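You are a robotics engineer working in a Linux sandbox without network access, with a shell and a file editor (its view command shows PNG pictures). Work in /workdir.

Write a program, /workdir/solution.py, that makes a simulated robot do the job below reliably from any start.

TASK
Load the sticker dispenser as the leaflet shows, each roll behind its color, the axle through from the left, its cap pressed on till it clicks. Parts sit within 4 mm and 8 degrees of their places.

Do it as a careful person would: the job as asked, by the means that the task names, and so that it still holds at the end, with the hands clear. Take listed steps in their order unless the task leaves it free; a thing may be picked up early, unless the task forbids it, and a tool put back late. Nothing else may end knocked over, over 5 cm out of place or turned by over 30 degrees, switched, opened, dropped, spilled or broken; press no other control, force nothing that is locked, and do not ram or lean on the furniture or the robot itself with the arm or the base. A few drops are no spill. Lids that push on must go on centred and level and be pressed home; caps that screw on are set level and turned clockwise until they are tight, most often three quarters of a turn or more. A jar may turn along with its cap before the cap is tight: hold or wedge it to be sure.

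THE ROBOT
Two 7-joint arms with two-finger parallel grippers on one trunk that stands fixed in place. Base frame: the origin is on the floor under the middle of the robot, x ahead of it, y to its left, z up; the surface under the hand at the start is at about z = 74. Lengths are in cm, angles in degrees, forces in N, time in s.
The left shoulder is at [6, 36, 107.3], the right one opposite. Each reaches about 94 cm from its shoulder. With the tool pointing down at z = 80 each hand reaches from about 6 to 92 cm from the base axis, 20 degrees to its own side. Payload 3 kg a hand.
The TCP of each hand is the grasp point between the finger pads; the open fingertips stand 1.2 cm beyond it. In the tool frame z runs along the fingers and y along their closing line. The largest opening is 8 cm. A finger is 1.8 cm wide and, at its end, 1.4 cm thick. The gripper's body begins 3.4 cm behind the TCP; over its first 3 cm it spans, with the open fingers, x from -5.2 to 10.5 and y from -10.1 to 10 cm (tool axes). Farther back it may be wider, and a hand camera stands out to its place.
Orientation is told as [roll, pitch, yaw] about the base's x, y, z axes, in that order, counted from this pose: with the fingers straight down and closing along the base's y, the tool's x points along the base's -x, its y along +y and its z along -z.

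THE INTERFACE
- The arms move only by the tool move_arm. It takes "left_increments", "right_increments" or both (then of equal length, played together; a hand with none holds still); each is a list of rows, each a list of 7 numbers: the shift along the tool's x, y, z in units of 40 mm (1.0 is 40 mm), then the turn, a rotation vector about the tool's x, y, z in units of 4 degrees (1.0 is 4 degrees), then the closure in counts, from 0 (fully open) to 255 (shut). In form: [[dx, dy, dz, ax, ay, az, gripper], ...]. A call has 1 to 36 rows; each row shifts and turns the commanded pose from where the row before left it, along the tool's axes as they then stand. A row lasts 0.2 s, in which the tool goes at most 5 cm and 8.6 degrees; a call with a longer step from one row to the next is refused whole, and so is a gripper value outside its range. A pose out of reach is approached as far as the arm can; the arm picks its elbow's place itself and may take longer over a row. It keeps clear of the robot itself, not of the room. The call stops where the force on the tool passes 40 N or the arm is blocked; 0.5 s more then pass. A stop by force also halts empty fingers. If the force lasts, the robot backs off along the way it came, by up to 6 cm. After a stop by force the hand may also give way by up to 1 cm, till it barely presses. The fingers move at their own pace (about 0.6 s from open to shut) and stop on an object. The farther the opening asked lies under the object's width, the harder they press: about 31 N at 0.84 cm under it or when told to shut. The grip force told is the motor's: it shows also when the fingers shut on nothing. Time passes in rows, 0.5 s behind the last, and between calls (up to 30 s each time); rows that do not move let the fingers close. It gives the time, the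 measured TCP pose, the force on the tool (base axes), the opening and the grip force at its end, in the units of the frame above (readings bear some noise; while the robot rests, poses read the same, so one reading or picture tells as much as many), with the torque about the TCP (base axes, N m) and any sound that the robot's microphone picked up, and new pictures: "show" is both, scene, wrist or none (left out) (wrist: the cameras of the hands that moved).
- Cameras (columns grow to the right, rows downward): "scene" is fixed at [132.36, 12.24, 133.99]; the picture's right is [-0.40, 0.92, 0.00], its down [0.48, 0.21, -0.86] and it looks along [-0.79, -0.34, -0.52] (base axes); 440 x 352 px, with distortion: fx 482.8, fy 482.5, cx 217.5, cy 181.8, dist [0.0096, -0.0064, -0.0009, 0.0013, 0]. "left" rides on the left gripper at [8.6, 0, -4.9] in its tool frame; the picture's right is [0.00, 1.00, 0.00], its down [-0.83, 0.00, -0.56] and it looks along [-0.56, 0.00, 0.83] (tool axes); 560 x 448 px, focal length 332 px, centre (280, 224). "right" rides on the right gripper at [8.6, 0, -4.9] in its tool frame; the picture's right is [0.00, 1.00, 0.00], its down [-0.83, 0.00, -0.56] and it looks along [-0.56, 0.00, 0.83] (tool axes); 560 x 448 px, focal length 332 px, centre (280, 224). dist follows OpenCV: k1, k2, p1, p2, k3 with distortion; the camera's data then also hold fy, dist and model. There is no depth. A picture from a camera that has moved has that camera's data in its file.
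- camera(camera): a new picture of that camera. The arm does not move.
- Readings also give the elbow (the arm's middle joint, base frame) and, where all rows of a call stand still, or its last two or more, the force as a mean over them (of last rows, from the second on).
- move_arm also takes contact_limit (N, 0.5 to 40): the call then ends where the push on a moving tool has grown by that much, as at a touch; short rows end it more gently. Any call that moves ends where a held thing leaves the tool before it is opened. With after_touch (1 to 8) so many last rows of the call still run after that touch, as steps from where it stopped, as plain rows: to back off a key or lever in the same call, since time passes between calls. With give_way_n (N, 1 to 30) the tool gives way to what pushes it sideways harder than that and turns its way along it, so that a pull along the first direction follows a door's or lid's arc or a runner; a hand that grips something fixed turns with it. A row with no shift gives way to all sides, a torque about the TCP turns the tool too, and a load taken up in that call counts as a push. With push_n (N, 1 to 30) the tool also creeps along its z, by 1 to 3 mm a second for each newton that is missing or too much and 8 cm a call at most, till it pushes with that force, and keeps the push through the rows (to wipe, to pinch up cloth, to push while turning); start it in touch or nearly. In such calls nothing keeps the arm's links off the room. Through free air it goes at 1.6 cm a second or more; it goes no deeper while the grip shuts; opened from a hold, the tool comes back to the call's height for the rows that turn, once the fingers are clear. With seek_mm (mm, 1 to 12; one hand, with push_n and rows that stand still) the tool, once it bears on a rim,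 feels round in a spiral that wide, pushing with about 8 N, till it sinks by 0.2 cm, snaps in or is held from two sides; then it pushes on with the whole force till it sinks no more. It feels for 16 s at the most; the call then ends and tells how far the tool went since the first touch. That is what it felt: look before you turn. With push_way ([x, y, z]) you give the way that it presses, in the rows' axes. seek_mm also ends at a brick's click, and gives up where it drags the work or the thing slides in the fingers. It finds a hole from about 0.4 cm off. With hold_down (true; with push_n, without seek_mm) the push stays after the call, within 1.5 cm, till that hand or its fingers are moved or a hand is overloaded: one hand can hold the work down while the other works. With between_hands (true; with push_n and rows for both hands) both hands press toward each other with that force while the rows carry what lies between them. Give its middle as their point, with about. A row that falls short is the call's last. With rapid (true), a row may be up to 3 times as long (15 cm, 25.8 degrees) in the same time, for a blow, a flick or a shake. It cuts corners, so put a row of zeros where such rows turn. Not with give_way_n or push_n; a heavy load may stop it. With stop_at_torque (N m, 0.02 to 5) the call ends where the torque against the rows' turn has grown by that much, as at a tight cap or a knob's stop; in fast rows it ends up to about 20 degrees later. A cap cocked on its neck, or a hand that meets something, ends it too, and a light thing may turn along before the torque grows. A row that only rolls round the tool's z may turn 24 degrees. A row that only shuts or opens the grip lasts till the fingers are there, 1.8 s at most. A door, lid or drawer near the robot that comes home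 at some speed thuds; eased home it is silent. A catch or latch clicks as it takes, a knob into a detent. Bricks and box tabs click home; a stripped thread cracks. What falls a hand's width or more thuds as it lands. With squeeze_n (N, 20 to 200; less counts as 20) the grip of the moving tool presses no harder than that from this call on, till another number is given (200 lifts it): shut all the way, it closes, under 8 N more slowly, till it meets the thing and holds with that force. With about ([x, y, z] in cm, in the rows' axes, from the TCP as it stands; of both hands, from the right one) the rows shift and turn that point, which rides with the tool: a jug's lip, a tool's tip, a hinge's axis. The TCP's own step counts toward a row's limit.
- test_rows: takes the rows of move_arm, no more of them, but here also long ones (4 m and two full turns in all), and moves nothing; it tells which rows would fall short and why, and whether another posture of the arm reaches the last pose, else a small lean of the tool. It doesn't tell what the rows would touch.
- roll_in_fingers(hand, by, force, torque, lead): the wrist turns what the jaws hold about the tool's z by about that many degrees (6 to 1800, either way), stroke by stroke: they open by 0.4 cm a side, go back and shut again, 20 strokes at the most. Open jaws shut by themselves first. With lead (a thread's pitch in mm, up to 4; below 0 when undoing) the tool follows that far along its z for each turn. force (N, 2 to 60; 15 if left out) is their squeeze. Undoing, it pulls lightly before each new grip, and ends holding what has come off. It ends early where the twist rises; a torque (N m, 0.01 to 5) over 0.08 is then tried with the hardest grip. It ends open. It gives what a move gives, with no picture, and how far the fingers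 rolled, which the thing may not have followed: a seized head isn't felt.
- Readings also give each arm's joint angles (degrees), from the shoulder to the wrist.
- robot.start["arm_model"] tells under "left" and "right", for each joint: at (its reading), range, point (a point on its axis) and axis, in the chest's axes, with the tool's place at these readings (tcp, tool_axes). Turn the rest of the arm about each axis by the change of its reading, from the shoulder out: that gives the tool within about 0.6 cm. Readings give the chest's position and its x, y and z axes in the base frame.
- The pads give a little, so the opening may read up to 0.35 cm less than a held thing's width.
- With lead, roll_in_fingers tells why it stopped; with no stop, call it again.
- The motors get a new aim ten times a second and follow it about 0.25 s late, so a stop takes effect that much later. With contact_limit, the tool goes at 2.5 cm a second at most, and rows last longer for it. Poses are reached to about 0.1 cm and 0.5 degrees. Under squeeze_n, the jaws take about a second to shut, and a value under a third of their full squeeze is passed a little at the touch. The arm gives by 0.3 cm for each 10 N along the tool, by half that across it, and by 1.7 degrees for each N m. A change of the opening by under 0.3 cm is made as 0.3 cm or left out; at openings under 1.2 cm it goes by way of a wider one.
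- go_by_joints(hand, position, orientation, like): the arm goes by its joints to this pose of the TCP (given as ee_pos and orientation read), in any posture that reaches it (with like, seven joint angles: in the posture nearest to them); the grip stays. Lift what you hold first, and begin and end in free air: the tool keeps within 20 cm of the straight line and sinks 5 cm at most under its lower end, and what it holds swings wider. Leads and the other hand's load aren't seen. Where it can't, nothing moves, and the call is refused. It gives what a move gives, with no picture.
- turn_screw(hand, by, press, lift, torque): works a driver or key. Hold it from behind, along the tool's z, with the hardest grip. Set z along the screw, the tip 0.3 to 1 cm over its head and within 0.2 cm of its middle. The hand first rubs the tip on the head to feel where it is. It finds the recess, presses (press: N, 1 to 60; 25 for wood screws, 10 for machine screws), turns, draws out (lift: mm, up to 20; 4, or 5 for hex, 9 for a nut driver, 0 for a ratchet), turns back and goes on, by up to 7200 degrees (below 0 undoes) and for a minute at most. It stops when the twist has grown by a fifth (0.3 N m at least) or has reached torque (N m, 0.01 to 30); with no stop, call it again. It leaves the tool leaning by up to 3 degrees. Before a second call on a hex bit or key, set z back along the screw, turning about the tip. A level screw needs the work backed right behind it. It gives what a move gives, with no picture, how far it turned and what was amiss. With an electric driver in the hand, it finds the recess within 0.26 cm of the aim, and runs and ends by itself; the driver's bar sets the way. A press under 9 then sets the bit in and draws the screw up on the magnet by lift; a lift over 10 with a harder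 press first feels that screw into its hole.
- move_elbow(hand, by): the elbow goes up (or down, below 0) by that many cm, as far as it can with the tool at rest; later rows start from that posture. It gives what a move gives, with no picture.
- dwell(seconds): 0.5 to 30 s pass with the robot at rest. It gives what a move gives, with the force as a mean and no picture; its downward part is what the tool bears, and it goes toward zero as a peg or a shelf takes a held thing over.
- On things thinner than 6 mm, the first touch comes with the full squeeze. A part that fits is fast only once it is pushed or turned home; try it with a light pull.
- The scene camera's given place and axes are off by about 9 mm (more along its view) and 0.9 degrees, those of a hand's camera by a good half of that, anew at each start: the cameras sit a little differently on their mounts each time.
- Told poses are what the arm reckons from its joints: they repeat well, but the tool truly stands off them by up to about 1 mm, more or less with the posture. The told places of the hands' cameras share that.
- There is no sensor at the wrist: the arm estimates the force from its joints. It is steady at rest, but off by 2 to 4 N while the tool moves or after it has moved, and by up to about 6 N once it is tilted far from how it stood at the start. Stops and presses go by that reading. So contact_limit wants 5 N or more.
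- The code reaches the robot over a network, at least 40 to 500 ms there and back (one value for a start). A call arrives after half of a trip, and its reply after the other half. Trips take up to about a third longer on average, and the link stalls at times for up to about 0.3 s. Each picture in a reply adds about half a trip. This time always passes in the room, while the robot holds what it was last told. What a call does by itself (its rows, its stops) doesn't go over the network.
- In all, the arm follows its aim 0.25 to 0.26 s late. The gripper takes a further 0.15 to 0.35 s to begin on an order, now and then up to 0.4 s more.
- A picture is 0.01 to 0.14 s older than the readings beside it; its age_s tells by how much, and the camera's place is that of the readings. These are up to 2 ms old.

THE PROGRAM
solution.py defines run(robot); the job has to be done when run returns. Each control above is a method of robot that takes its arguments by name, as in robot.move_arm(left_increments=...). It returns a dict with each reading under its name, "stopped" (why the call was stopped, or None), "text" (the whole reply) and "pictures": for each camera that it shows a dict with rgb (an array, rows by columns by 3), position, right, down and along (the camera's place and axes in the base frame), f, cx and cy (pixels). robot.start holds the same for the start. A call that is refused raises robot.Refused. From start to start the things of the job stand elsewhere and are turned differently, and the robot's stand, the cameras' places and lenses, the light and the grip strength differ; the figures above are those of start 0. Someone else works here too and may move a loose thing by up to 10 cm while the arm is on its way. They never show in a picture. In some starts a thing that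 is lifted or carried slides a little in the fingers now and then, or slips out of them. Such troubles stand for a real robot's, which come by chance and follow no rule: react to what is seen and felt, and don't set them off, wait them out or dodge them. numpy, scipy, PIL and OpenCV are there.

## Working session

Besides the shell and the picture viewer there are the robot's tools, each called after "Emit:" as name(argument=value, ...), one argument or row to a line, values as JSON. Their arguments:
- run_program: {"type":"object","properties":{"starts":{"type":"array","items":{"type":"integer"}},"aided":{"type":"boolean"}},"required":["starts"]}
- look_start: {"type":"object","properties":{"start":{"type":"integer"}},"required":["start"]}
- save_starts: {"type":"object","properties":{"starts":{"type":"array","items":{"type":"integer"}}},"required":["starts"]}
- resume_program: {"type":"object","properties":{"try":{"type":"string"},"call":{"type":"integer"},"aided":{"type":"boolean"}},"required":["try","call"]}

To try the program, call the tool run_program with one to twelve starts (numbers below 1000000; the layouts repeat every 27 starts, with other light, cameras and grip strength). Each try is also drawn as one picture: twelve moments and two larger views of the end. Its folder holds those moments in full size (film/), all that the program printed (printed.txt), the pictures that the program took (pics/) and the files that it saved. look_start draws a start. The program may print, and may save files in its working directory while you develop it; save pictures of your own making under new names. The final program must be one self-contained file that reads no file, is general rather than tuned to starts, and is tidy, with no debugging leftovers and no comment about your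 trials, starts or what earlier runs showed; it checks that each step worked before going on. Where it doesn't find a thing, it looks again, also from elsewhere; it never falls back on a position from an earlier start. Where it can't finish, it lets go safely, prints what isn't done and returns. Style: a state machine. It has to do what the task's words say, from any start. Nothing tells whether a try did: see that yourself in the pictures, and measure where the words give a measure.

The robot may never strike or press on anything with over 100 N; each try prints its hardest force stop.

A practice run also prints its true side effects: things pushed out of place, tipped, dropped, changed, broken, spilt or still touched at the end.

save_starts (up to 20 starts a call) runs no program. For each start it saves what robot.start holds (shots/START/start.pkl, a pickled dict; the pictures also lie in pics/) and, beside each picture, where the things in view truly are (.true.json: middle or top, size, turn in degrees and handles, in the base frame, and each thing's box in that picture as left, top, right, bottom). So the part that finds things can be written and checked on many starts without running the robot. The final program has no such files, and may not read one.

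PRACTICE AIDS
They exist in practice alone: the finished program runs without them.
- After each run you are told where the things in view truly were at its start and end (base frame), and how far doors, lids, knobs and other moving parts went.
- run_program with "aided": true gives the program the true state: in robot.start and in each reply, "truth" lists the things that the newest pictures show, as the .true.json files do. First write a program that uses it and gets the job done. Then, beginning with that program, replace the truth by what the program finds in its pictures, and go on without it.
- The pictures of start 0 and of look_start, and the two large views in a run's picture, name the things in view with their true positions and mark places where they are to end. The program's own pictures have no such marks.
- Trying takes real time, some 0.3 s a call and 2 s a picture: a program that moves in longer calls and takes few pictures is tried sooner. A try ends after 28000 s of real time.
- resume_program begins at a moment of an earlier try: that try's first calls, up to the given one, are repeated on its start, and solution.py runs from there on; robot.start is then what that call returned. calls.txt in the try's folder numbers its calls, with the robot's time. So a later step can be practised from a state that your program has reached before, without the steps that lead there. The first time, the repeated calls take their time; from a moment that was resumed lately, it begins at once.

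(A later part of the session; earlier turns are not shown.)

```bash
cd /workdir && cmp solution.py old/solution_058.py && echo same && wc -l solution.py && python -m py_compile solution.py && echo compiled; grep -nE "open\(|pickle|imwrite|truth|dbg" solution.py | head; ls runs | tail -26; sed -n 1,60p chk.py
```

```text
same
2036 solution.py
compiled
057_start664
057_start665
058_start700
058_start701
058_start702
058_start703
058_start704
058_start705
058_start706
058_start707
058_start708
058_start709
058_start710
058_start711
059_start712
059_start713
059_start714
059_start715
059_start716
059_start717
059_start718
059_start719
059_start720
059_start721
059_start722
059_start723
import re,sys,numpy as np
txt=open(sys.argv[1]).read()
for l in txt.strip().split('\n'):
    n,l=l.split(':',1)
    it=[(a.strip(),np.array(eval(b)),float(c)) for a,b,c in re.findall(r'([a-z ]+) middle (\[.*?\]), turned (\S+)',l)]
    f,y=it[0][1],np.radians(it[0][2]);R=np.array([[np.cos(y),np.sin(y),0],[-np.sin(y),np.cos(y),0],[0,0,1]])
    W={'green':(-4.04,1.4,4.35),'yellow':(0,1.4,4.35),'red':(4.04,1.4,4.35),'dispenser':(-.22,1.4,4.35),'guide':(0,-3.42,3.3),'axle':(7.2,1.4,4.35)}
    out=[]
    for a,p,t in it[1:]:
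        q=R@(p-f)+[0,0,3];k=a.split()[0];w=W.get(k,(np.sign(q[0])*2.017,1.4,4.9))
        out.append('%s %.2f/%d'%(a.split()[-1] if k in('dispenser','axle','guide','spacer') else k,np.linalg.norm(q-w),(t-it[0][2]+45)%90-45))
    print(n,' '.join(out))
```

```bash
cd /workdir && ls runs/059_start723; for d in runs/058_* runs/059_*; do echo "== $d"; cat $d/printed.txt | tail -6; done
```

```text
calls.txt
film
film.png
pics
printed.txt
solution.py
== runs/058_start700
The dispenser is loaded.
== runs/058_start701
Setback in GRASP: a pose is out of reach
The dispenser is loaded.
== runs/058_start702
The dispenser is loaded.
== runs/058_start703
Setback in INSERT: the left plate does not go in
The dispenser is loaded.
== runs/058_start704
Setback in CARRY: stopped (right hand): the held thing left the tool; the commanded pose is now the measured one
The dispenser is loaded.
== runs/058_start705
The dispenser is loaded.
== runs/058_start706
Setback in GRASP: stopped in row 6 (right hand): the held thing left the tool; the commanded pose is now the measured one
The dispenser is loaded.
== runs/058_start707
Setback in GRASP: stopped in row 5 (right hand): the held thing left the tool; the commanded pose is now the measured one
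Setback in CARRY: stopped (right hand): the held thing left the tool; the commanded pose is now the measured one
Setback in GRASP: stopped in row 3 (left hand): the held thing left the tool; the commanded pose is now the measured one
The dispenser is loaded.
== runs/058_start708
Setback in GRASP: the right hand met something on its way
The dispenser is loaded.
== runs/058_start709
The dispenser is loaded.
== runs/058_start710
Setback in GRASP: stopped in row 5 (left hand): the held thing left the tool; the commanded pose is now the measured one
Setback in GRASP: stopped in row 6 (left hand): the held thing left the tool; the commanded pose is now the measured one
Setback in GRASP: stopped in row 5 (right hand): the held thing left the tool; the commanded pose is now the measured one
The dispenser is loaded.
== runs/058_start711
The dispenser is loaded.
== runs/059_start712
Setback in GRASP: stopped in row 4 (left hand): the held thing left the tool; the commanded pose is now the measured one
The dispenser is loaded.
== runs/059_start713
The dispenser is loaded.
== runs/059_start714
Setback in GRASP: stopped in row 5 (right hand): the held thing left the tool; the commanded pose is now the measured one
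Setback in GRASP: stopped in row 5 (right hand): the held thing left the tool; the commanded pose is now the measured one
The dispenser is loaded.
== runs/059_start715
The dispenser is loaded.
== runs/059_start716
Setback in GRASP: stopped in row 4 (left hand): the held thing left the tool; the commanded pose is now the measured one
Setback in GRASP: stopped in row 2 (right hand): the held thing left the tool; the commanded pose is now the measured one
The dispenser is loaded.
== runs/059_start717
The dispenser is loaded.
== runs/059_start718
The dispenser is loaded.
== runs/059_start719
Setback in GRASP: the frame is not in the fingers
Setback in GRASP: stopped in row 5 (left hand): the held thing left the tool; the commanded pose is now the measured one
Setback in GRASP: stopped in row 3 (left hand): the held thing left the tool; the commanded pose is now the measured one
The dispenser is loaded.
== runs/059_start720
The dispenser is loaded.
== runs/059_start721
The dispenser is loaded.
== runs/059_start722
Setback in INSERT: stopped in row 10 (right hand): the held thing left the tool; the commanded pose is now the measured one
The dispenser is loaded.
== runs/059_start723
The dispenser is loaded.
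```

View /workdir/runs/059_start723/film.png

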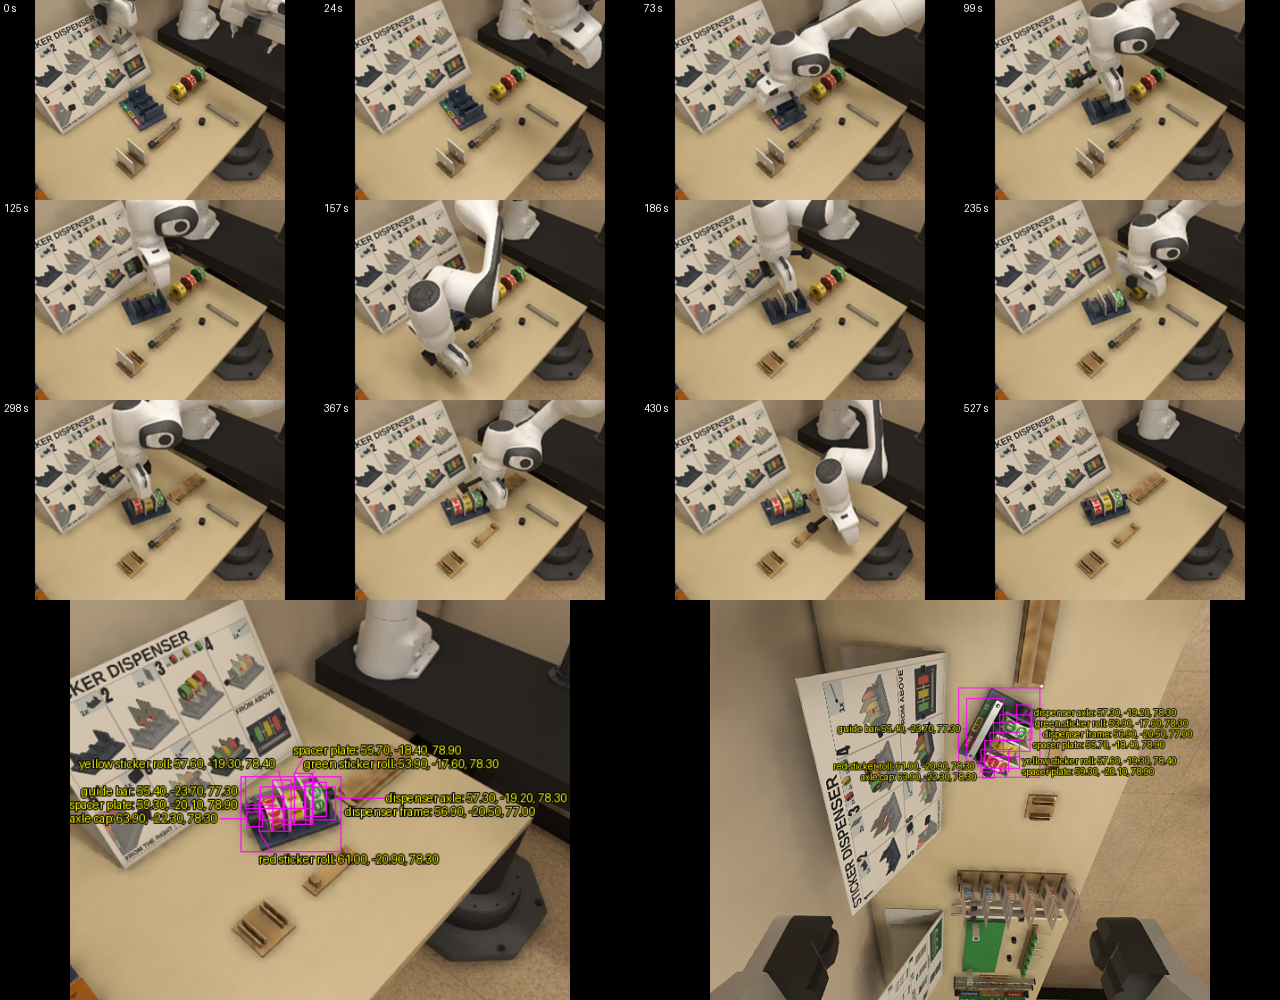

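```bash
cd /workdir && for d in runs/058_* runs/059_*; do cmp -s solution.py $d/solution.py && echo -n "ok " || echo -n "DIFF:$d "; done; echo; grep -l "The dispenser is loaded" runs/058_*/printed.txt runs/059_*/printed.txt | wc -l
```

```text
ok ok ok ok ok ok ok ok ok ok ok ok ok ok ok ok ok ok ok ok ok ok ok ok 
24
```

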